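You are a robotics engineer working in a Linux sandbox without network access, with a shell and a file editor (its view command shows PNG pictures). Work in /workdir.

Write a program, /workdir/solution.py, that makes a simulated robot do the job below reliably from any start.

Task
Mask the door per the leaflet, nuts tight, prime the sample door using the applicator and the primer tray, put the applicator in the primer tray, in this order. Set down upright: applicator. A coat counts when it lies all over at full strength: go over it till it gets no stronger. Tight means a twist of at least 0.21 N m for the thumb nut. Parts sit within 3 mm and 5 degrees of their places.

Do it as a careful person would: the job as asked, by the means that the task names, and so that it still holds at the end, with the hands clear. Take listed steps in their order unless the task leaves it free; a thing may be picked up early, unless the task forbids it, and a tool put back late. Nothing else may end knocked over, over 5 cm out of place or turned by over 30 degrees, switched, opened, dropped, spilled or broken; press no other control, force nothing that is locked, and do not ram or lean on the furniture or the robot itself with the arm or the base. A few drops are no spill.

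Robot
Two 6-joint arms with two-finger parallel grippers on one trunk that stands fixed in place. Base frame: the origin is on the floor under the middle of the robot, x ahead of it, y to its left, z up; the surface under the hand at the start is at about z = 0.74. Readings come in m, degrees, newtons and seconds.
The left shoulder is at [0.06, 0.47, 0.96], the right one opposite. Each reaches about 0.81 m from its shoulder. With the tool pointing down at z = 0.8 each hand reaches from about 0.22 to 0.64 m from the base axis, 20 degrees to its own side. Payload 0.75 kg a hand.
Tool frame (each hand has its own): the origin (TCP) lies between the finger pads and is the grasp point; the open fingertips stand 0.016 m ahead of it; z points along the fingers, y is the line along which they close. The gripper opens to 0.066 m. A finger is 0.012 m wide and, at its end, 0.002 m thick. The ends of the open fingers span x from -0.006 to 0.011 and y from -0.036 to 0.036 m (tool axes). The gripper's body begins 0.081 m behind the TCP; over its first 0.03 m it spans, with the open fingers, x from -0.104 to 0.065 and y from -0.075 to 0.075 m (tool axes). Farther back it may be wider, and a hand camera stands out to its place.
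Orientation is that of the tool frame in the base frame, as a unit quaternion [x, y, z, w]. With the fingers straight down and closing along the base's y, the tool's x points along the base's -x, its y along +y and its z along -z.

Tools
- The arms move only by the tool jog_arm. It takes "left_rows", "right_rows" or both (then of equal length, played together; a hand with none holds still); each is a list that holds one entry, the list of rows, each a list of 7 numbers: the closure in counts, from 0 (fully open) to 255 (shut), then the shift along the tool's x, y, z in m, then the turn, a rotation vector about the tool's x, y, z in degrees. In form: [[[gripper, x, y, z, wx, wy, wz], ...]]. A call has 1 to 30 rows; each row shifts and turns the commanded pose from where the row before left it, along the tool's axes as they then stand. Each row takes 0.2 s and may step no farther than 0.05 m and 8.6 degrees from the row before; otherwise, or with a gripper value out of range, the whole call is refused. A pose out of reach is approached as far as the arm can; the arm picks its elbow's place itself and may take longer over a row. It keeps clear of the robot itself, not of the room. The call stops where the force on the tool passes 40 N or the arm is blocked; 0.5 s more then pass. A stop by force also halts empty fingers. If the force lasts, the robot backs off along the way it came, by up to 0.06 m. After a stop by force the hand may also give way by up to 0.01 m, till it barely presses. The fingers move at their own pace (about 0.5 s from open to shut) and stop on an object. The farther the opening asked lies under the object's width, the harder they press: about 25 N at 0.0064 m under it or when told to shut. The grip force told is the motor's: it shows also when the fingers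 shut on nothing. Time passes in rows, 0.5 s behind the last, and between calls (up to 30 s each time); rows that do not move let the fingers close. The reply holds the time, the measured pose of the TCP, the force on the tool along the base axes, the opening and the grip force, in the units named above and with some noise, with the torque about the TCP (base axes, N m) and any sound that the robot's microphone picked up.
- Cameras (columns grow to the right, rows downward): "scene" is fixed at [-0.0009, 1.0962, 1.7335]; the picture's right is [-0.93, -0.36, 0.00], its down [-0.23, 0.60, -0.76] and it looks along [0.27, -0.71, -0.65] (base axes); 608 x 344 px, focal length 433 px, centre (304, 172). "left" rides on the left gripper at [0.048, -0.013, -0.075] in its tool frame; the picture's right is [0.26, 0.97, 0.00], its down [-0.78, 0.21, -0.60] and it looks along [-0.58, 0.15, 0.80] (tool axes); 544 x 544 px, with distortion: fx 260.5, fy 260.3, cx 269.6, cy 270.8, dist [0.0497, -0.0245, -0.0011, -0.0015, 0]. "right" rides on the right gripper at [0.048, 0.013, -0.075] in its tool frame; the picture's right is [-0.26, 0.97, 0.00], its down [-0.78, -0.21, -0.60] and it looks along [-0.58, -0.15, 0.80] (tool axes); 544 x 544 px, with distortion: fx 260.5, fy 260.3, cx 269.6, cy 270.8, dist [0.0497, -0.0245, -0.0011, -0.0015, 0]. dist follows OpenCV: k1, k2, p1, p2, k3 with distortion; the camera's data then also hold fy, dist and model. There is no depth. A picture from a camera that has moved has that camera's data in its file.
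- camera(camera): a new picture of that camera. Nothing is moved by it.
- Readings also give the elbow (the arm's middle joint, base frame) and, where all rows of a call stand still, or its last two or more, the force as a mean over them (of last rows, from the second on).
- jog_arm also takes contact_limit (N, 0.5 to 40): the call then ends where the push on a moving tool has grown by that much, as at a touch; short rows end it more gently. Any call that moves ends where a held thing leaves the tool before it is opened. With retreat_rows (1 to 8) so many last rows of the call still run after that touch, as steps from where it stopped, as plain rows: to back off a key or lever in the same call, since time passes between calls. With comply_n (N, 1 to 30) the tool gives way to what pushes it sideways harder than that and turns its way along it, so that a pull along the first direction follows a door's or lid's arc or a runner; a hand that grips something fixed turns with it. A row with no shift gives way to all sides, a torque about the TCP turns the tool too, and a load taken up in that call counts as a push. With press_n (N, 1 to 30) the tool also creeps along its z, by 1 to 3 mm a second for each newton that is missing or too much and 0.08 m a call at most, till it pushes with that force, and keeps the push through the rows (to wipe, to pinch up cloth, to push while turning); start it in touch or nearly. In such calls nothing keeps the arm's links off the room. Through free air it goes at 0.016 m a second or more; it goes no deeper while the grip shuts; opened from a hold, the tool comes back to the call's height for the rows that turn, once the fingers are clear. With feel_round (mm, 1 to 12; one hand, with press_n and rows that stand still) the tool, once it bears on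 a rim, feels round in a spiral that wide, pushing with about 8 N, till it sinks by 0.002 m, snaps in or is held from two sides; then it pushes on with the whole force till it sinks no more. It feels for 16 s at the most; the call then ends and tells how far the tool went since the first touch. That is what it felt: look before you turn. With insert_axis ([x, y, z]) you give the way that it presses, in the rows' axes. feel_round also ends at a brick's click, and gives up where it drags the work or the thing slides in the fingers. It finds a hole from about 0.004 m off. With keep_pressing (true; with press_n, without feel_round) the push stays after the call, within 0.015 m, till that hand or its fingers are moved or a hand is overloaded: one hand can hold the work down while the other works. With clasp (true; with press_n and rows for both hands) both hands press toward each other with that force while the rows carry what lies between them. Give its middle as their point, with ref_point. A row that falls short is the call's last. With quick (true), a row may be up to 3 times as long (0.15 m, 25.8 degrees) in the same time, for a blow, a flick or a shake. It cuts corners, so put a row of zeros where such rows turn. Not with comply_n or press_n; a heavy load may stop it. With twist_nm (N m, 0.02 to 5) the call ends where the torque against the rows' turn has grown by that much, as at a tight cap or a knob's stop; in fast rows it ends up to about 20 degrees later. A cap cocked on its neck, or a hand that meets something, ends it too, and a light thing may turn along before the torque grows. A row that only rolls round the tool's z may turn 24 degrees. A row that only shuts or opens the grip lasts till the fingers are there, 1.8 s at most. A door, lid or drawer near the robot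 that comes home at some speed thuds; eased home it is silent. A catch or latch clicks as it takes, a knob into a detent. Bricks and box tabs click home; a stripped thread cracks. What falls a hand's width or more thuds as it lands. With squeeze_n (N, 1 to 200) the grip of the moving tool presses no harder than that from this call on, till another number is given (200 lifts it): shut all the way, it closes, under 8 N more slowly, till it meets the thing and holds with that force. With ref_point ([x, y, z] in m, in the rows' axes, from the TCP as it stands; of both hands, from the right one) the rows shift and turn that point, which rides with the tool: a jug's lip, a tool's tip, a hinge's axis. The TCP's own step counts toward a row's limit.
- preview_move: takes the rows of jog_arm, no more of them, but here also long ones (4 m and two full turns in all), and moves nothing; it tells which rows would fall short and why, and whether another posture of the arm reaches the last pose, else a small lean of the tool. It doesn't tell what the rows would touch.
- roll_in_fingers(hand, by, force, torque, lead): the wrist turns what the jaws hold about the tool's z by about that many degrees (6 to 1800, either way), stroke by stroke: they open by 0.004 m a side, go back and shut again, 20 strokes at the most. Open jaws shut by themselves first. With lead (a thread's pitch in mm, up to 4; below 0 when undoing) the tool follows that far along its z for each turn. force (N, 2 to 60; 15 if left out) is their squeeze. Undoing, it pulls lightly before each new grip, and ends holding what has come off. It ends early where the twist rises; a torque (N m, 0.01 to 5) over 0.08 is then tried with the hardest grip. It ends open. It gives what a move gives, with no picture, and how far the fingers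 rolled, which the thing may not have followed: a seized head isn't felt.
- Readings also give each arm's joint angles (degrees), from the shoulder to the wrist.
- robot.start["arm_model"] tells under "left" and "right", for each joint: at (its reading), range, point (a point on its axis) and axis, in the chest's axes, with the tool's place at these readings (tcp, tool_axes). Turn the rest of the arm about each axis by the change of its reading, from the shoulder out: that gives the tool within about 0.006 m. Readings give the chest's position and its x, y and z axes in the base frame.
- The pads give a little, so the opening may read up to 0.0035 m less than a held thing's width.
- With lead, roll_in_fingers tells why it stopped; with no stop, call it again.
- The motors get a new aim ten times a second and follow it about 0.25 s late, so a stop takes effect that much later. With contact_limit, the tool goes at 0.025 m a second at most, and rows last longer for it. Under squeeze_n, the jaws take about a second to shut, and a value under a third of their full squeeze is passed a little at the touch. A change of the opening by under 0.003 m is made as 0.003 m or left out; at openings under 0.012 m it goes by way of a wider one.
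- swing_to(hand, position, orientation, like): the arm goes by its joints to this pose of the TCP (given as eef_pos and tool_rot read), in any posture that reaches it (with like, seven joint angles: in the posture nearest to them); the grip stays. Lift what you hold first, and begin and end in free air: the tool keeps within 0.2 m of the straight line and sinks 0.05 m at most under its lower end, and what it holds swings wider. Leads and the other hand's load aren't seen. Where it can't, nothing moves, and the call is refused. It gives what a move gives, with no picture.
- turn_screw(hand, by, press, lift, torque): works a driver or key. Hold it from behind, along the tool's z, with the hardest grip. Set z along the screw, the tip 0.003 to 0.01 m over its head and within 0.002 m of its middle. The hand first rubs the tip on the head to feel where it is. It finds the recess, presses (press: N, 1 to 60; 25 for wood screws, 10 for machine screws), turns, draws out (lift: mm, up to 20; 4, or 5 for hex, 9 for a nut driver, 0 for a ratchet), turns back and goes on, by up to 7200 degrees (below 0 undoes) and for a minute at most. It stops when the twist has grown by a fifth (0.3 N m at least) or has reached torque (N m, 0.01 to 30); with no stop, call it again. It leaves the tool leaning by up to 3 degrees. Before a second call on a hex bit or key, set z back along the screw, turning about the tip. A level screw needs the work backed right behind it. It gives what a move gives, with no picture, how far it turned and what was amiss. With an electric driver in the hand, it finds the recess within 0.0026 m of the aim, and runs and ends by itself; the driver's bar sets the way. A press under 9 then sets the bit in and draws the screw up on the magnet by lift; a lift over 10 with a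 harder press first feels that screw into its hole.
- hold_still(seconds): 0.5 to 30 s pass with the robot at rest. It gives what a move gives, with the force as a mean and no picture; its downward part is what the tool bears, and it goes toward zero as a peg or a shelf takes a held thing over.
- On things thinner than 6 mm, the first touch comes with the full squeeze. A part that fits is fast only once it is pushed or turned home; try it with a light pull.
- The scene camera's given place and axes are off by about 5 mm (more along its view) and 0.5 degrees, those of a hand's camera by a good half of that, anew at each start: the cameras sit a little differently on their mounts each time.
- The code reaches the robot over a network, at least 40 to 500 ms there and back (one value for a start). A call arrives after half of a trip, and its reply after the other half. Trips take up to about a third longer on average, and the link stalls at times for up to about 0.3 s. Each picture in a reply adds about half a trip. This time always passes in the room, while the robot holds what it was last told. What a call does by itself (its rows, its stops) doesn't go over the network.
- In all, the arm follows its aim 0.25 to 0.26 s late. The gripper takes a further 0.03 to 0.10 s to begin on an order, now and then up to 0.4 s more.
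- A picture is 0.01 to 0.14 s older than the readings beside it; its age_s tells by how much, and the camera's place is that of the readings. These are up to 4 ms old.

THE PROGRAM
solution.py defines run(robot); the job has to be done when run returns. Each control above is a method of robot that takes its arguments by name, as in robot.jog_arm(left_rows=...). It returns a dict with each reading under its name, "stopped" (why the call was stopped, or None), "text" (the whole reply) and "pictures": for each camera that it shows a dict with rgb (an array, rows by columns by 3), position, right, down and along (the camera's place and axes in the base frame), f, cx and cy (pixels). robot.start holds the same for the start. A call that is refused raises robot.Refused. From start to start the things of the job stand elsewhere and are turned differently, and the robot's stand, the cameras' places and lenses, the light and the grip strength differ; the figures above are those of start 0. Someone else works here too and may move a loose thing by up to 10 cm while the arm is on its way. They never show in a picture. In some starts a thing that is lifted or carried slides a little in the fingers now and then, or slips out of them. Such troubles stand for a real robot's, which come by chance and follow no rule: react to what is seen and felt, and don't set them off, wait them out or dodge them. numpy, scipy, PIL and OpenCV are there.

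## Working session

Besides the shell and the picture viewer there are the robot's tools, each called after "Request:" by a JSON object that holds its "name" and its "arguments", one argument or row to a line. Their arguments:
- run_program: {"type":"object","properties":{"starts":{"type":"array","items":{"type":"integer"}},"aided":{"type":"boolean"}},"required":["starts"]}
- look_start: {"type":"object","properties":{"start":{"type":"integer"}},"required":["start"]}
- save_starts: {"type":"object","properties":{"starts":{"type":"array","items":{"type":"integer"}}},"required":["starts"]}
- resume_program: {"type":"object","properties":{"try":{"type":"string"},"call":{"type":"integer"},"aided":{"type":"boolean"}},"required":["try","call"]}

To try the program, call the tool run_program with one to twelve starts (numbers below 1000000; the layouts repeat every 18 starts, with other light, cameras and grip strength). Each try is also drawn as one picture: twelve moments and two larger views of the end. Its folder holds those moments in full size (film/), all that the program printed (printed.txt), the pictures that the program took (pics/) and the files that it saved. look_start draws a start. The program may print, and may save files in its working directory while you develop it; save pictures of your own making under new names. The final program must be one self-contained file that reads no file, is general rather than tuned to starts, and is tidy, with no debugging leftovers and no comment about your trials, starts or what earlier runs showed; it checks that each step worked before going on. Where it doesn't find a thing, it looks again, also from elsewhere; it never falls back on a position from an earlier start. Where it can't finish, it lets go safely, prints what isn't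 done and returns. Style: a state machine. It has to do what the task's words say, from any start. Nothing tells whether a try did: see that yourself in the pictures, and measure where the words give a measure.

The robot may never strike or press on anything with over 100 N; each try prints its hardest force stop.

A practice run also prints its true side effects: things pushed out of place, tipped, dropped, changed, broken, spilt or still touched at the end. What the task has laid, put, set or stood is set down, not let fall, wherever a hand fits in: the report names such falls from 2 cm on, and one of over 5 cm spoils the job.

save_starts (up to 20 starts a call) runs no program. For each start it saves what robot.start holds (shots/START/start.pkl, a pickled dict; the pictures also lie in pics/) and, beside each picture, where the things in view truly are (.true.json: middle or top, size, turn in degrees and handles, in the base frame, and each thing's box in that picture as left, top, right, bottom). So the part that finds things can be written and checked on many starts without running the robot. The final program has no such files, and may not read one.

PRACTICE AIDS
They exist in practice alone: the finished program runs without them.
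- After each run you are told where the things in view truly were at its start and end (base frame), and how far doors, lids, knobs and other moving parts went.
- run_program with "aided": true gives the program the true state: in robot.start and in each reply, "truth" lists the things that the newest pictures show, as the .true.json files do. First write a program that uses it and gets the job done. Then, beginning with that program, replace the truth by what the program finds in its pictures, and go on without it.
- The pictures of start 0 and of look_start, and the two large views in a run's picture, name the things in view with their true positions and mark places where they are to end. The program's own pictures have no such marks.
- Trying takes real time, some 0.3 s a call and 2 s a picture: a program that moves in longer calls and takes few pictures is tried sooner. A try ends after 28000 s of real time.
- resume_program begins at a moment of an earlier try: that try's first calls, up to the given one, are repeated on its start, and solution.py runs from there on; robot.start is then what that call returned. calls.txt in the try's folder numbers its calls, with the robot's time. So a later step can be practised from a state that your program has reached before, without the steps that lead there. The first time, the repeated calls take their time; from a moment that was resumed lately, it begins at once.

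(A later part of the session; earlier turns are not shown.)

```bash
cd /workdir && awk '/== TIGHTEN/{f++} f>=2' runs/034_start107/out.txt | cut -c1-150 | head -100
```

```text
 337 == TIGHTEN real 1135 cpu 59 sim 832
 337   strokes left 0 56 -154
 342   stroke z 43.9 38 0.88 -1.00 turn -150 drift [-3.14 -0.84 -0.97] twist 0.109 w 0.027
 346   stroke z 43.4 38 0.88 -1.00 turn -150 drift [-2.35 -0.68 -0.65] twist 0.031 w 0.026
 351   stroke z 42.5 38 0.88 -1.00 turn -151 drift [-0.6  -0.57  0.04] twist 0.053 w 0.026
 355   stroke z 41.6 36 0.86 -1.00 turn -150 drift [-2.02  0.01 -0.41] twist 0.08 w 0.026
 359   stroke z 40.9 38 0.88 -1.00 turn -150 drift [-1.04  0.49 -0.71] twist 0.119 w 0.026
 363   stroke z 40.1 38 0.93 -1.00 turn -150 drift [-1.35  0.92 -0.69] twist 0.149 w 0.026
 367   stroke z 39.5 37 0.86 -1.00 turn -150 drift [-1.83  0.16 -0.5 ] twist 0.11 w 0.026
 372   unsettled [-1.26  0.78 -1.13  0.93  0.83 -0.09]
 374   stroke z 38.7 40 0.93 -1.00 turn -151 drift [ 0.18 -1.01 -0.96] twist 0.119 w 0.026
 378   stroke z 38.0 39 0.91 -1.00 turn -150 drift [-0.61 -1.63 -0.78] twist 0.009 w 0.026
 382   stroke z 37.2 38 0.88 -1.00 turn 44 drift [-0.13 -0.34 -0.48] twist 0.031 w 0.027
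 385   stroke z 36.9 38 0.90 -1.00 turn 37 drift [-0.05 -0.38  0.01] twist 0.12 w 0.027
 388   stroke z 37.1 38 0.90 -1.00 turn 49 drift [-0.39 -0.39 -0.09] twist 0.081 w 0.026
 391   stroke z 36.7 38 0.90 -1.00 turn 44 drift [-0.5  -1.14 -0.05] twist 0.07 w 0.027
 394   stroke z 36.5 37 0.86 -1.00 turn 37 drift [ 0.44 -0.34 -0.16] twist 0.12 w 0.026
 397   stroke z 36.6 39 0.93 -1.00 turn 50 drift [-0.87 -0.32 -0.26] twist 0.049 w 0.027
 400   stroke z 36.5 39 0.93 -1.00 turn 43 drift [ 0.63 -1.24 -0.5 ] twist 0.18 w 0.027
 403   stroke z 36.1 38 0.90 -1.00 turn 37 drift [-0.05 -0.4  -0.32] twist 0.222 w 0.027
 406   stroke z 36.2 38 0.90 -1.00 turn 49 drift [-0.73  1.69 -0.01] twist 0.131 w 0.026
 409   stroke z 36.1 38 0.90 -1.00 turn 43 drift [0.54 0.64 0.48] twist 0.19 w 0.027
 412   stroke z 36.1 38 0.90 -1.00 turn 37 drift [ 1.1  -0.04  0.12] twist 0.2 w 0.027
 415   stroke z 36.3 38 0.90 -1.00 turn 49 drift [-0.02 -0.22 -0.39] twist 0.19 w 0.026
 418   stroke z 36.0 38 0.88 -1.00 turn 43 drift [-0.69  0.11  0.19] twist 0.15 w 0.027
 421   stroke z 36.1 38 0.86 -1.00 turn 37 drift [-0.52  1.05  0.68] twist 0.219 w 0.027
 424   stroke z 36.0 36 0.86 -1.00 turn 49 drift [-0.06 -0.12  0.2 ] twist 0.15 w 0.026
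 428   stroke z 36.0 38 0.90 -1.00 turn 43 drift [-0.37 -1.22  1.1 ] twist 0.181 w 0.027
 431   stroke z 36.2 38 0.88 -1.00 turn 37 drift [ 0.51 -0.48  2.13] twist 0.221 w 0.027
 434   stroke z 36.3 38 0.88 -1.00 turn 49 drift [-0.48  4.11  1.52] twist 0.04 w 0.026
 437   stroke z 36.2 39 0.93 -1.00 turn 43 drift [ 0.75 -0.29  0.12] twist 0.16 w 0.027
 440   stroke z 36.0 38 0.90 -1.00 turn 36 drift [ 1.11 -0.83 -0.1 ] twist 0.3 w 0.027
 443   stroke z 36.1 37 0.86 -1.00 turn 49 drift [ 0.72 -0.63  0.14] twist 0.09 w 0.027
 446   stroke z 36.1 38 0.90 -1.00 turn 43 drift [-0.34  0.03  0.16] twist 0.18 w 0.027
 449   stroke z 36.0 38 0.90 -1.00 turn 36 drift [ 1.31  0.31 -0.64] twist 0.281 w 0.027
 452   stroke z 36.2 39 0.93 -1.00 turn 49 drift [ 0.5  -0.83  0.05] twist 0.089 w 0.027
 456   stroke z 36.1 38 0.90 -1.00 turn 43 drift [-1.21 -0.39 -0.19] twist 0.169 w 0.027
 459   stroke z 36.0 37 0.88 -1.00 turn 37 drift [-1.56  0.01  0.41] twist 0.258 w 0.027
 463   stroke z 36.0 37 0.88 -1.00 turn 49 drift [ 0.08 -1.46  0.33] twist 0.15 w 0.027
 466   stroke z 36.2 38 0.88 -1.00 turn 43 drift [-0.27 -1.18  0.31] twist 0.22 w 0.027
 469   stroke z 36.1 38 0.90 -1.00 turn 36 drift [-0.32 -0.41 -1.05] twist 0.26 w 0.027
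 472   stroke z 36.2 38 0.88 -1.00 turn 49 drift [-0.25 -1.05 -0.11] twist 0.09 w 0.027
 474 !! the near thumb nut is down and resists with 0.15 N m
 474 == TIGHTEN real 1559 cpu 70 sim 1202
 474   strokes left 0 56 -154
 480   stroke z 36.0 37 0.88 -1.00 turn 49 drift [-1.46 -0.75 -1.1 ] twist 0.21 w 0.027
 483   stroke z 36.2 37 0.86 -1.00 turn 43 drift [-0.99 -2.27 -0.08] twist 0.2 w 0.027
 486   stroke z 36.1 38 0.90 -1.00 turn 36 drift [-1.76 -0.1   0.55] twist 0.339 w 0.027
 489   stroke z 36.4 40 0.95 -1.00 turn 49 drift [-0.98 -1.53  0.05] twist 0.151 w 0.027
 492   stroke z 36.1 38 0.90 -1.00 turn 43 drift [ 0.03 -1.15  1.03] twist 0.169 w 0.027
 495   stroke z 36.1 39 0.89 -1.00 turn 37 drift [-0.36 -1.86  0.19] twist 0.231 w 0.027
 499   stroke z 36.2 37 0.86 -1.00 turn 49 drift [-0.02 -1.21  0.38] twist 0.141 w 0.027
 502   stroke z 36.0 39 0.91 -1.00 turn 43 drift [ 0.94 -2.68  0.37] twist 0.23 w 0.027
 505   stroke z 36.1 39 0.93 -1.00 turn 36 drift [-1.16  2.52  0.24] twist 0.49 w 0.027
 508   stroke z 36.4 38 0.88 -1.00 turn 49 drift [-0.38  0.63  1.28] twist 0.1 w 0.027
 512   stroke z 36.1 39 0.93 -1.00 turn 43 drift [-0.74  0.81 -0.59] twist 0.23 w 0.027
 515   stroke z 36.1 38 0.90 -1.00 turn 36 drift [ 0.27  0.15 -0.37] twist 0.34 w 0.027
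 517 !! the near thumb nut is down and resists with 0.24 N m
 517 == DIP real 1668 cpu 75 sim 1304
 517 take applicator right lean -35 head 0 at [-169.59 -284.25    1.02] 77
 520   check applicator [-0.23 -0.25 -0.4  -0.3   0.01 -0.2 ] 69 0.99 0.99
 522   check applicator [-0.09  0.18 -0.11  0.2   0.75  0.09] 56 0.93 0.93
 526   hold [ 0.05 -0.03  0.88 -0.49  0.46  0.13] True 29 0.83 -1.00 w 0.023 at [-172.26 -286.39   28.12]
 526   miss [ 0.92  1.15  1.02 -0.62 -0.77  0.56] grip 22.9
 528   hold [-0.12  0.11 -0.49  0.26 -0.22 -0.1 ] True 32 0.89 -1.00 w 0.023 at [ 131.08 -316.24   50.63]
 530   hold [ 0.06  0.04 -0.05  0.14 -0.01 -0.04] True 32 0.89 -1.00 w 0.023 at [ 130.17 -312.21   40.45]
 531   hold [ 0.06 -0.1  -0.08  0.18 -0.01 -0.04] True 32 0.91 -1.00 w 0.023 at [ 130.2  -312.11   40.56]
 531   check primer tray [ 1.84  1.85 -2.42 -0.08 -0.05  0.12] 75 0.67 0.67
 533   hold [ 0.14 -0.21 -0.13  0.08  0.07  0.38] True 31 0.86 -1.00 w 0.023 at [ 133.39 -310.96   26.3 ]
 533   check primer tray [ 0.    0.15 -0.03  0.07 -0.02  0.14] 75 0.62 0.62
 537   hold [-0.15  0.04 -0.52 -0.77 -0.56  0.36] True 31 0.91 -1.00 w 0.023 at [ 130.6  -313.52   40.57]
 537 == WIPE real 1718 cpu 78 sim 1346
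 540   hold [ 0.21 -0.03 -1.43  0.51 -0.06 -0.3 ] True 32 0.91 -1.00 w 0.023 at [-17.13 -36.78  53.89]
 542   hold [ 0.02 -0.13  0.04  0.02  0.01  0.19] True 32 0.91 -1.00 w 0.023 at [-17.13 -40.03  39.44]
 542 set_down [-18. -38.  24.] -90
 543   release at [-16.21 -35.53  27.43]
 546   check applicator [ 1.77 -2.31 -0.15 -0.09 -0.03 -1.68] 66 0.92 0.91
 546 take applicator left lean 35 head 0 at [-14.44 -37.84  23.85] -92
 549   check applicator [-0.23 -0.65  0.4  -0.02 -0.05  0.23] 40 0.78 0.73
 551   check applicator [ 0.05  0.21  0.16  0.03 -0.82  0.08] 57 0.76 0.71
 555   hold [-0.59 -0.14  0.18  0.46 -0.15 -0.1 ] True 47 0.75 -1.00 w 0.023 at [-15.7  -36.87  49.35]
 555   miss [-0.55  0.11  0.05 -0.04  0.28  0.36] grip 23.0
 558   hold [ 0.04 -0.18  0.11  0.57 -0.25 -0.28] True 56 0.86 -1.00 w 0.023 at [ 1.15 -0.12 58.8 ]
 560   hold [ 0.03  0.01 -0.    0.01  0.06 -0.02] True 58 0.88 -1.00 w 0.023 at [-0.01 -0.09 42.28]
 568   hold [ 0.13  0.15 -0.2  -0.3   0.46  0.02] True 58 0.88 -1.00 w 0.023 at [-0.47  2.59 57.91]
 571   hold [ 0.07  0.01 -0.06 -0.02  0.15 -0.05] True 59 0.86 -1.00 w 0.023 at [-50.69 -97.03 141.85]
 573   hold [ 0.   -0.    0.03  0.    0.07  0.02] True 58 0.91 -1.00 w 0.023 at [-2.49 51.89 94.11]
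 573   coat
 [[0.08 0.04 0.07 0.08 0.09]
 [0.   0.   0.   0.   0.  ]
 [0.06 0.06 0.   0.   0.  ]
 [0.03 0.01 0.   0.   0.04]]
 573 == WIPE real 1840 cpu 82 sim 1452
 575   hold [-0.15  0.02  0.17 -0.06 -0.29  0.01] True 58 0.89 -1.00 w 0.023 at [ 0.26  1.8  58.33]
 577   hold [ 0.02  0.01 -0.01  0.    0.08 -0.06] True 58 0.88 -1.00 w 0.023 at [-0.81 -1.21 41.46]
 585   hold [ 0.14  0.19 -0.25 -0.39  0.51  0.12] True 59 0.88 -1.00 w 0.023 at [-2.57  2.07 55.93]
 588   hold [ 0.08 -0.04 -0.07  0.1   0.03 -0.  ] True 59 0.88 -1.00 w 0.023 at [-153.69  152.86  140.86]
 590   hold [-0.03  0.    0.03  0.03 -0.06 -0.08] True 58 0.85 -1.00 w 0.023 at [-53.83   1.78 146.82]
 592   hold [ 0.11  0.01 -0.15 -0.09  0.25  0.02] True 59 0.87 -1.00 w 0.023 at [-52.97 -99.07 144.66]
 592   coat
```

```bash
cd /workdir; ls; wc -l src/*.py; cat src/g_job.py
```

```text
dev
mont.py
pics
runs
shots
solution.py
src
start0
view
  157 src/a_geo.py
   92 src/b_shapes.py
  225 src/c_eye.py
  251 src/d_arm.py
  274 src/e_bench.py
  330 src/f_cell.py
  432 src/g_job.py
 1761 total
from f_cell import *


# ---------------------------------------------------------------- masking

NUT_SEAT, NUT_START, PITCH = DOOR_TOP + 2 * PLATE, 0.044, 0.00125
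STROKE_OPENING, KNURL = 0.044, 18 * DEG
TIGHT = 0.21  # newton metres


class Seat:
    """The place of a part that goes over posts, and how far below their tips it lies."""

    def __init__(self, name, kind, pose, depth):
        self.name, self.kind, self.pose, self.depth = name, kind, pose, depth
        self.part = None
        self.twists = []  # felt at the end of each go at tightening

    @property
    def loose(self):
        return self.kind is THUMB_NUT and max(self.twists, default=0) < TIGHT

    def offsets(self, pose):
        """How far each hole of the part at this pose lies from its place."""
        holes = self.kind.shape.holes
        return min((apply(pose, holes) - apply(goal, holes) for goal in self.kind.alike(self.pose)), key=np.linalg.norm)


def leaflet_seats():
    """The parts in the order in which they go on."""
    ends = [Seat(f'{name} end shield', END, frame(at=(0, side * PIN_Y, DOOR_TOP)), PIN_TOP - DOOR_TOP)
            for name, side in (('left', 1), ('right', -1))]
    flanks = [Seat(f'{name} side shield', SIDE, frame(rot_z(-side * 90 * DEG), (side * (POST_X - HOLE_Y), 0, DOOR_TOP)),
                   STUD_TOP - DOOR_TOP) for name, side in (('far', 1), ('near', -1))]
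    nuts = [Seat(f'{name} thumb nut', THUMB_NUT, frame(at=(side * POST_X, 0, NUT_START)), STUD_TOP - NUT_START)
            for name, side in (('far', 1), ('near', -1))]
    return ends + flanks + nuts


def feel(arm, top, shifts, wiggle, **options):
    """Moves the load by these shifts from where it has the tool at the top pose, turning it to and fro."""
    part = top @ inverse(arm.hold)
    with contextlib.suppress(Stopped):
        arm.trace([nudged(part, np.r_[by, wiggle * np.sin(1.1 * k) * UP]) @ arm.hold for k, by in enumerate(shifts)]
                  + [shifted(top, shifts[-1][2] * UP)], **options)


def thread_on(cell, arm, seat, goal):
    """Feels the held part onto its posts, circling as it sinks, and lowers it all the way."""
    part = arm.load
    cell.hover(arm, goal, seat.depth + 0.005)
    for radius, wiggle in ((0.0012, 0.2), (0.0025, 0.5), (0.003, 0.7), (0.004, 1.0), (0.005, 1.3)):
        top = shifted(goal @ arm.hold, seat.depth * UP)
        with contextlib.suppress(Stopped):
            arm.settle(shifted(top, 0.003 * UP), 0.001, inverse(arm.hold)[:3, 3], 0.1 if seat.kind.period else 0.01, 4)
        seeking = [*np.outer([0.001, -0.001, -0.003], UP), *spiral((0.0007, radius), (0.003, 0.006), 2.5)]
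        feel(arm, top, seeking, wiggle * DEG)
        cell.look(arm)
        if seat.offsets(part.pose)[:, 2].max() < seat.depth - 0.002:
            sinking = spiral((0.001, 0.001), (0.006, seat.depth + 0.001), 1 + 60 * seat.depth)
            feel(arm, top, sinking, wiggle * DEG, free=False)
            cell.look(arm)
            if seat.offsets(part.pose)[:, 2].max() < min(0.005, seat.depth - 0.003):
                return
        arm.glide(shifted(arm.tool, (top[2, 3] + 0.007 - arm.tool[2, 3]) * UP), free=False)
        cell.look(arm)
    raise Trouble(f'the {seat.name} does not go onto its posts')


def sits(cell, arm, seat, part):
    """Looks whether the part lies at its seat, from nearby and then from farther off."""
    for distance in (None, 0.2, 0.26):
        tool = distance and viewpoint(arm, cell.space(), seat.pose[:3, 3], distance, 20 * DEG)
        if tool is not None:
            cell.travel(arm, tool)
        view = cell.past_others(part.pose, arm.look(), part)
        fit = Fit(part.kind.shape, part.pose, [view], [0.005] * 3 + [0.05, 0.05, 0.05 if part.kind.period else 1e-4])
        if fit.sound:
            part.pose = fit.pose
            if np.linalg.norm(seat.offsets(fit.pose), axis=1).max() < 0.0045:
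                return True
    return False


def stroke_pose(nut, grasp, heading):
    return frame(rot_z(heading), nut.pose[:3, 3]) @ grasp.tool


def stroke_plan(cell, nut):
    """The arm, the grasp and the headings of the longest free clockwise stroke about the nut."""
    space, hand, best = cell.space(nut), hand_points(STROKE_OPENING), (0, None, None, None)
    for arm, grasp in itertools.product(cell.arms, THUMB_NUT.grasps):
        def free(heading):
            tool = stroke_pose(nut, grasp, heading)
            low = frame(tool[:3, :3], tool[:3, 3] + (NUT_SEAT - nut.pose[2, 3]) * UP)
            return max(effort(arm.solve(tool)), effort(arm.solve(low))) < 2.4 and space.clearance(low, hand) > 0.003

        ahead = arm.bearing(nut.pose[:3, 3]) + (np.pi if grasp.lean < 0 else 0)
        for fine, run in itertools.groupby(ahead + np.arange(105, -106, -5) * DEG, free):
            headings = list(run)
            worth = fine * grasp.usual * (headings[0] - headings[-1]) * np.cos(grasp.lean)
            if worth > best[0]:
                best = worth, arm, grasp, headings
    if best[0] < 12 * DEG:
        raise Trouble('no hand can turn the thumb nut')
    return best[1:]


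def see_height(arm, nut):
    """Updates the height of a nut on its stud; tells whether it shows there."""
    fit = Fit(NUT, nut.pose, [arm.look()], [0.001, 0.001, 0.002, 0.005, 0.005, 1e-4], (8, 4, 3))
    if fit.sound:
        nut.pose[2, 3] = fit.pose[2, 3]
    return fit.sound


def swivel(arm, nut, grasp, headings, goal, **options):
    """Turns the hand round the nut from the nearest of these headings to the goal."""
    now = min(headings, key=lambda heading: np.linalg.norm(change_of(stroke_pose(nut, grasp, heading), arm.tool)))
    way = np.linspace(now, goal, 2 + int(abs(goal - now) / (8 * DEG)))[1:]
    arm.trace([stroke_pose(nut, grasp, heading) for heading in way], free=False, **options)


def stroke(arm, nut, grasp, headings, goal):
    """Grips the nut and turns it; gives the twist that the wrist is left with, or None if the turn was stopped."""
    arm.closure = 255
    with contextlib.suppress(Stopped):
        swivel(arm, nut, grasp, headings, goal, rest=False)
    if arm.width < grasp.span - 0.006:
        raise Trouble('the fingers have slipped off the thumb nut')
    arm.closure, axis = closure_for(STROKE_OPENING), arm.tool[:3, 2]
    return None if arm.reply['stopped'] else np.dot(arm.reply[f'{arm.name}_ft_torque'], axis) / axis[2]


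def run_down(cell, nut):
    """Turns a nut down, in short strokes toward the end, till the full grip slips round it.

    Gives the twist of the hardest strokes beyond that of the strokes in which the nut ran free.
    """
    arm, grasp, headings = stroke_plan(cell, nut)
    middle = np.mean(headings)
    arm.closure = closure_for(STROKE_OPENING)
    cell.travel(arm, backed_off(stroke_pose(nut, grasp, middle)))
    arm.glide(stroke_pose(nut, grasp, middle))
    free, near = [0.1], []
    turned = overrun = twist = unseen = 0
    while twist < TIGHT and overrun < 1700 * DEG:
        sweep = min(np.ptp(headings), max(50 * DEG, (nut.pose[2, 3] - NUT_SEAT - 0.0012) / PITCH * 360 * DEG))
        swivel(arm, nut, grasp, headings, middle + sweep / 2)
        arm.settle(stroke_pose(nut, grasp, middle + sweep / 2), 0.002, THUMB_NUT.pad, 0.005, 3)
        unseen = 0 if see_height(arm, nut) else unseen + 1
        if unseen > 2 or turned - overrun > 10 * 360 * DEG:
            raise Trouble('the thumb nut is not seen to come down')
        short = min(KNURL, sweep / 2) * (len(near) % 3) / 3  # the twist of a slipping grip swells with each knurl
        low, felt = nut.pose[2, 3] < NUT_SEAT + 0.0025, stroke(arm, nut, grasp, headings, middle - sweep / 2 + short)
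        if felt is not None:
            (near if low else free).append(felt)
        twist = sorted(near)[-3] - np.median(free) if len(near) >= 3 else 0
        turned, overrun = turned + sweep, overrun + sweep * low
        nut.pose[2, 3] = max(NUT_SEAT, nut.pose[2, 3] - PITCH * sweep / (360 * DEG))
    swivel(arm, nut, grasp, headings, middle)
    arm.glide(backed_off(arm.tool))
    return twist


# ---------------------------------------------------------------- priming

PATCH = np.array([(x, y, 0) for x in np.linspace(-0.005, 0.005, 6) for y in np.linspace(-0.006, 0.006, 6)])
PATCHES = np.array([PATCH + (x, y, PANEL_TOP)
                    for x in np.linspace(-0.033, 0.033, 4) for y in np.linspace(-0.06, 0.06, 5)])
PRESS = 0.008  # how far below a surface the arm aims to press the pad on it
FULL_COAT, BARE_WOOD, STRONGER = 0.125, 0.24, 0.035  # in warmth of colour


def wipe_station(cell, applicator):
    """The middle of the panel and then its corners, for each way round that the pad can lie square in it."""
    return Station([panel_poses(turn, 0.0045) for turn in np.arange(4) * 90 * DEG], cell.space(applicator))


def rub(cell, arm, poses):
    """Lowers the pad at the first pose, slides it through the others and back, and lifts it."""
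    tools = [shifted(pose @ arm.hold, -PRESS * UP) for pose in [*poses, poses[0]]]
    arm.glide(tools[0], 0.005, rest=False)
    height = (arm.tool @ inverse(arm.hold) - poses[0])[2, 3]
    if abs(height) > 0.006:
        raise Trouble('the applicator does not lie on the surface')
    arm.trace([tool for leg in itertools.pairwise(tools) for tool in line(*leg, 0.008)], rest=False, free=False)
    arm.glide(shifted(poses[0] @ arm.hold, 0.035 * UP), free=False)
    cell.look(arm)


def coat_warmth(cell, arm):
    """How warm in colour each patch of the panel is: primer is grey, wood is not. Looks past the applicator."""
    def past_hand(view):
        return view.past([apply(arm.tool_at(view.read) @ inverse(arm.hold), solid) for solid in APPLICATOR.solids])

    def shown(view):
        view = view.past([solid for thing in cell.things if thing.mounted for solid in thing.solids()])
        pixels, depth = view.project(PATCHES)
        return pixels, (sample(view.blind.astype(np.float32), pixels, 1) < 0.01) & (depth > 0.03)

    trial, space, points, options = past_hand(arm.look()), cell.space(arm.load), cell.swept(arm), []
    for by in itertools.product(np.arange(-0.15, 0.16, 0.05), np.arange(-0.2, 0.21, 0.05), (0.04, 0.09)):
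        tool = shifted(arm.tool, by)
        if effort(arm.solve(tool)) < 2 and space.clearance(tool, points) > 0.015:
            trial.pose = arm.camera_at(arm.solve(tool))
            options.append((tool, shown(trial)[1].mean(1) > 0.7, np.linalg.norm(by)))
    warmth = np.full(len(PATCHES), np.nan)
    for _ in range(min(5, len(options))):
        unseen = np.isnan(warmth)
        tool, expected, _ = options.pop(np.argmax([(o[1] & unseen).sum() - 4 * o[2] for o in options]))
        if (expected & unseen).any():
            cell.travel(arm, tool)
            view = past_hand(cell.look(arm))
            pixels, visible = shown(view)
            colour = np.minimum(sample(view.rgb, pixels) * view.balance, 232)
            for k in np.flatnonzero(unseen & (visible.mean(1) > 0.3)):
                red, _, blue = np.median(colour[k, visible[k]], 0)
                warmth[k] = np.log((red + 1) / (blue + 1))
    return warmth


# ---------------------------------------------------------------- the state machine

class State(enum.Enum):
    CALIBRATE = enum.auto()
    SURVEY = enum.auto()
    MOUNT = enum.auto()
    TIGHTEN = enum.auto()
    DIP = enum.auto()
    WIPE = enum.auto()
    STOW = enum.auto()
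    RECOVER = enum.auto()
    GIVE_UP = enum.auto()
    FINISH = enum.auto()
    DONE = enum.auto()


class Job:
    """Each state is the method of its name: it does one step, checks it and gives the next state."""

    PATIENCE = 5  # troubles in a row

    def __init__(self, robot):
        self.robot = robot
        self.cell = None
        self.state = State.CALIBRATE
        self.troubles = 0
        self.seats = leaflet_seats()
        self.dips = self.rounds = 0
        self.fresh = False
        self.warmth = None
        self.primed = self.stowed = False

    def run(self):
        while self.state is not State.DONE:
            self.step()

    def step(self):
        try:
            self.state = getattr(self, self.state.name.lower())()
        except (Trouble, self.robot.Refused, np.linalg.LinAlgError) as trouble:
            print(f'{self.state.name.lower()}: {trouble}')
            self.troubles += 1
            if self.state in (State.GIVE_UP, State.FINISH) or self.cell is None:
                self.report()
                self.state = State.DONE
            else:
                self.state = State.RECOVER if self.troubles <= self.PATIENCE else State.GIVE_UP

    def to_tighten(self):
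        return [seat for seat in self.seats if seat.loose and len(seat.twists) < 2]

    def undone(self):
        """What is still to do, in order, each with its state."""
        steps = [(State.MOUNT, f'putting on the {seat.name}') for seat in self.seats if not seat.part]
        steps += [(State.TIGHTEN, f'tightening the {seat.name}') for seat in self.to_tighten()]
        steps += [(State.WIPE if self.fresh else State.DIP, 'priming the door')] * (not self.primed)
        return steps + [(State.STOW, 'putting the applicator in the tray')] * (not self.stowed)

    def advance(self):
        self.troubles = 0
        return self.next_state()

    def next_state(self):
        return self.undone()[0][0] if self.undone() else State.FINISH

    def report(self):
        for _, step in self.undone():
            print('not done:', step)
        for seat in self.seats:
            if seat.loose and seat.twists:
                print(f'not confirmed: that the {seat.name} is tight')

    def some(self, kind):
        if not self.cell.loose(kind):
            raise Trouble(f'no {kind.name} has been found')
        return self.cell.loose(kind)

    def the(self, kind):
        return self.some(kind)[0]

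    def tray_station(self):
        return self.cell.station(self.the(PAD_TOOL), [shifted(self.the(PRIMER_TRAY).pose, PRIMER_TOP * UP)], 15 * DEG)

    def over_tray(self, also=(), later=()):
        """Brings the applicator over the tray and sees that the tray is still there."""
        cell, tray = self.cell, self.the(PRIMER_TRAY)
        arm, (pose,) = cell.fetch(self.the(PAD_TOOL), [self.tray_station(), *also], later)
        cell.hover(arm, pose, 0.03)
        cell.watch(arm, tray)
        pose = frame(pose[:3, :3], (*tray.pose[:2, 3], PRIMER_TOP))
        arm.glide(shifted(pose @ arm.hold, 0.014 * UP))
        cell.watch(arm, tray, (16, 8, 4, 3))
        return arm, pose

    # -- the states

    def calibrate(self):
        cell = self.cell = self.cell or Cell(self.robot)
        for arm in cell.arms:
            if len(arm.sightings) < 7:
                for each in cell.arms:
                    cell.park(each)
                cell.calibrate(arm)
                if len(arm.sightings) < 7:
                    raise Trouble(f'the {arm.name} hand has not seen the door often enough')
                cell.scan(arm)
        cell.leaflet = leaflet_boxes(cell.views)
        return State.SURVEY

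    def survey(self):
        cell = self.cell
        for swerve in (0, 45 * DEG, -45 * DEG):
            if swerve or not cell.views:
                for arm in sorted(cell.arms, key=lambda arm: arm.parked):
                    cell.scan(arm, swerve)
            if cell.take_stock():
                break
        cell.views = []
        for applicator in cell.loose(PAD_TOOL):
            applicator.wet = self.dips > 0
        return self.next_state()

    def mount(self):
        cell, seat = self.cell, next(seat for seat in self.seats if not seat.part)
        part = min(self.some(seat.kind), key=lambda part: (
            best_leg(cell.arms, seat.kind, [cell.station(part, [pose]) for pose in (part.pose, seat.pose)])[0],
            np.linalg.norm((part.pose - seat.pose)[:3, 3])))
        arm, (goal,) = cell.fetch(part, [cell.station(part, [seat.pose])])
        thread_on(cell, arm, seat, goal)
        cell.release(arm)
        arm.grip(OPEN_WIDTH)
        if not sits(cell, arm, seat, part):
            raise Trouble(f'the {seat.name} does not lie at its place')
        seat.part, part.pose, part.mounted = part, goal.copy(), True
        return self.advance()

    def tighten(self):
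        seat = self.to_tighten()[0]
        seat.twists.append(run_down(self.cell, seat.part))
        print(f'the {seat.name} is down and resists with {seat.twists[-1]:.2f} N m')
        return self.advance()

    def dip(self):
        cell, applicator = self.cell, self.the(PAD_TOOL)
        on_panel = [pose for turn in np.arange(6) * 30 * DEG for pose in panel_poses(turn, 0.007)]
        arm, pose = self.over_tray([cell.station(applicator, on_panel)], [wipe_station(cell, applicator)])
        self.dips, applicator.wet = self.dips + 1, True
        rub(cell, arm, [shifted(pose, (x, y, 0)) for x, y in [(0, 0), *rectangle(0.008, 0.008)]])
        self.fresh = True
        return State.WIPE

    def wipe(self):
        cell, applicator = self.cell, self.the(PAD_TOOL)
        arm, (middle, *corners) = cell.fetch(applicator, [wipe_station(cell, applicator)], [self.tray_station()])
        cell.hover(arm, middle, 0.02)
        midline = [(corners[0] + corners[1]) / 2, (corners[2] + corners[3]) / 2]
        rub(cell, arm, [middle, *corners * 3, corners[0], *midline])
        before, self.warmth, self.rounds = self.warmth, coat_warmth(cell, arm), self.rounds + 1
        warmest = np.nanmax(self.warmth)
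        settled = before is not None and not (before - self.warmth > STRONGER).any()
        self.primed = settled and warmest < (BARE_WOOD if self.dips > 1 else FULL_COAT)
        if not self.primed and self.rounds >= 6:
            return State.GIVE_UP
        self.fresh = warmest < FULL_COAT
        return self.advance()

    def stow(self):
        arm, pose = self.over_tray()
        self.cell.set_down(arm, pose)
        self.stowed = True
        return self.advance()

    def recover(self):
        """Frees the hands, then has everything looked for anew."""
        cell = self.cell
        for arm in cell.arms:
            if arm.holding:
                arm.glide(shifted(arm.tool, 0.03 * UP), free=False)
                cell.look(arm)
                cell.put_aside(arm)
            elif not arm.parked and arm.tool[2, 3] < 0.12:
                arm.load = None
                arm.grip(min(OPEN_WIDTH, max(arm.width + 0.016, 0.03)))
                arm.glide(backed_off(arm.tool), free=False)
            arm.load = None
        if any(len(arm.sightings) < 7 for arm in cell.arms):
            return State.CALIBRATE
        cell.views = []
        return State.SURVEY

    def give_up(self):
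        """Lowers what a hand still holds till it rests, and lets go."""
        arm = self.cell.holder()
        if arm:
            goal = arm.tool
            while arm.tool[2, 3] - goal[2, 3] < 0.008 and goal[2, 3] > 0:
                goal = shifted(goal, -0.008 * UP)
                arm.trace([goal], free=False)
            self.cell.release(arm)
        return State.FINISH

    def finish(self):
        for arm in self.cell.arms:
            self.cell.park(arm)
        self.report()
        return State.DONE


def run(robot):
    Job(robot).run()
```

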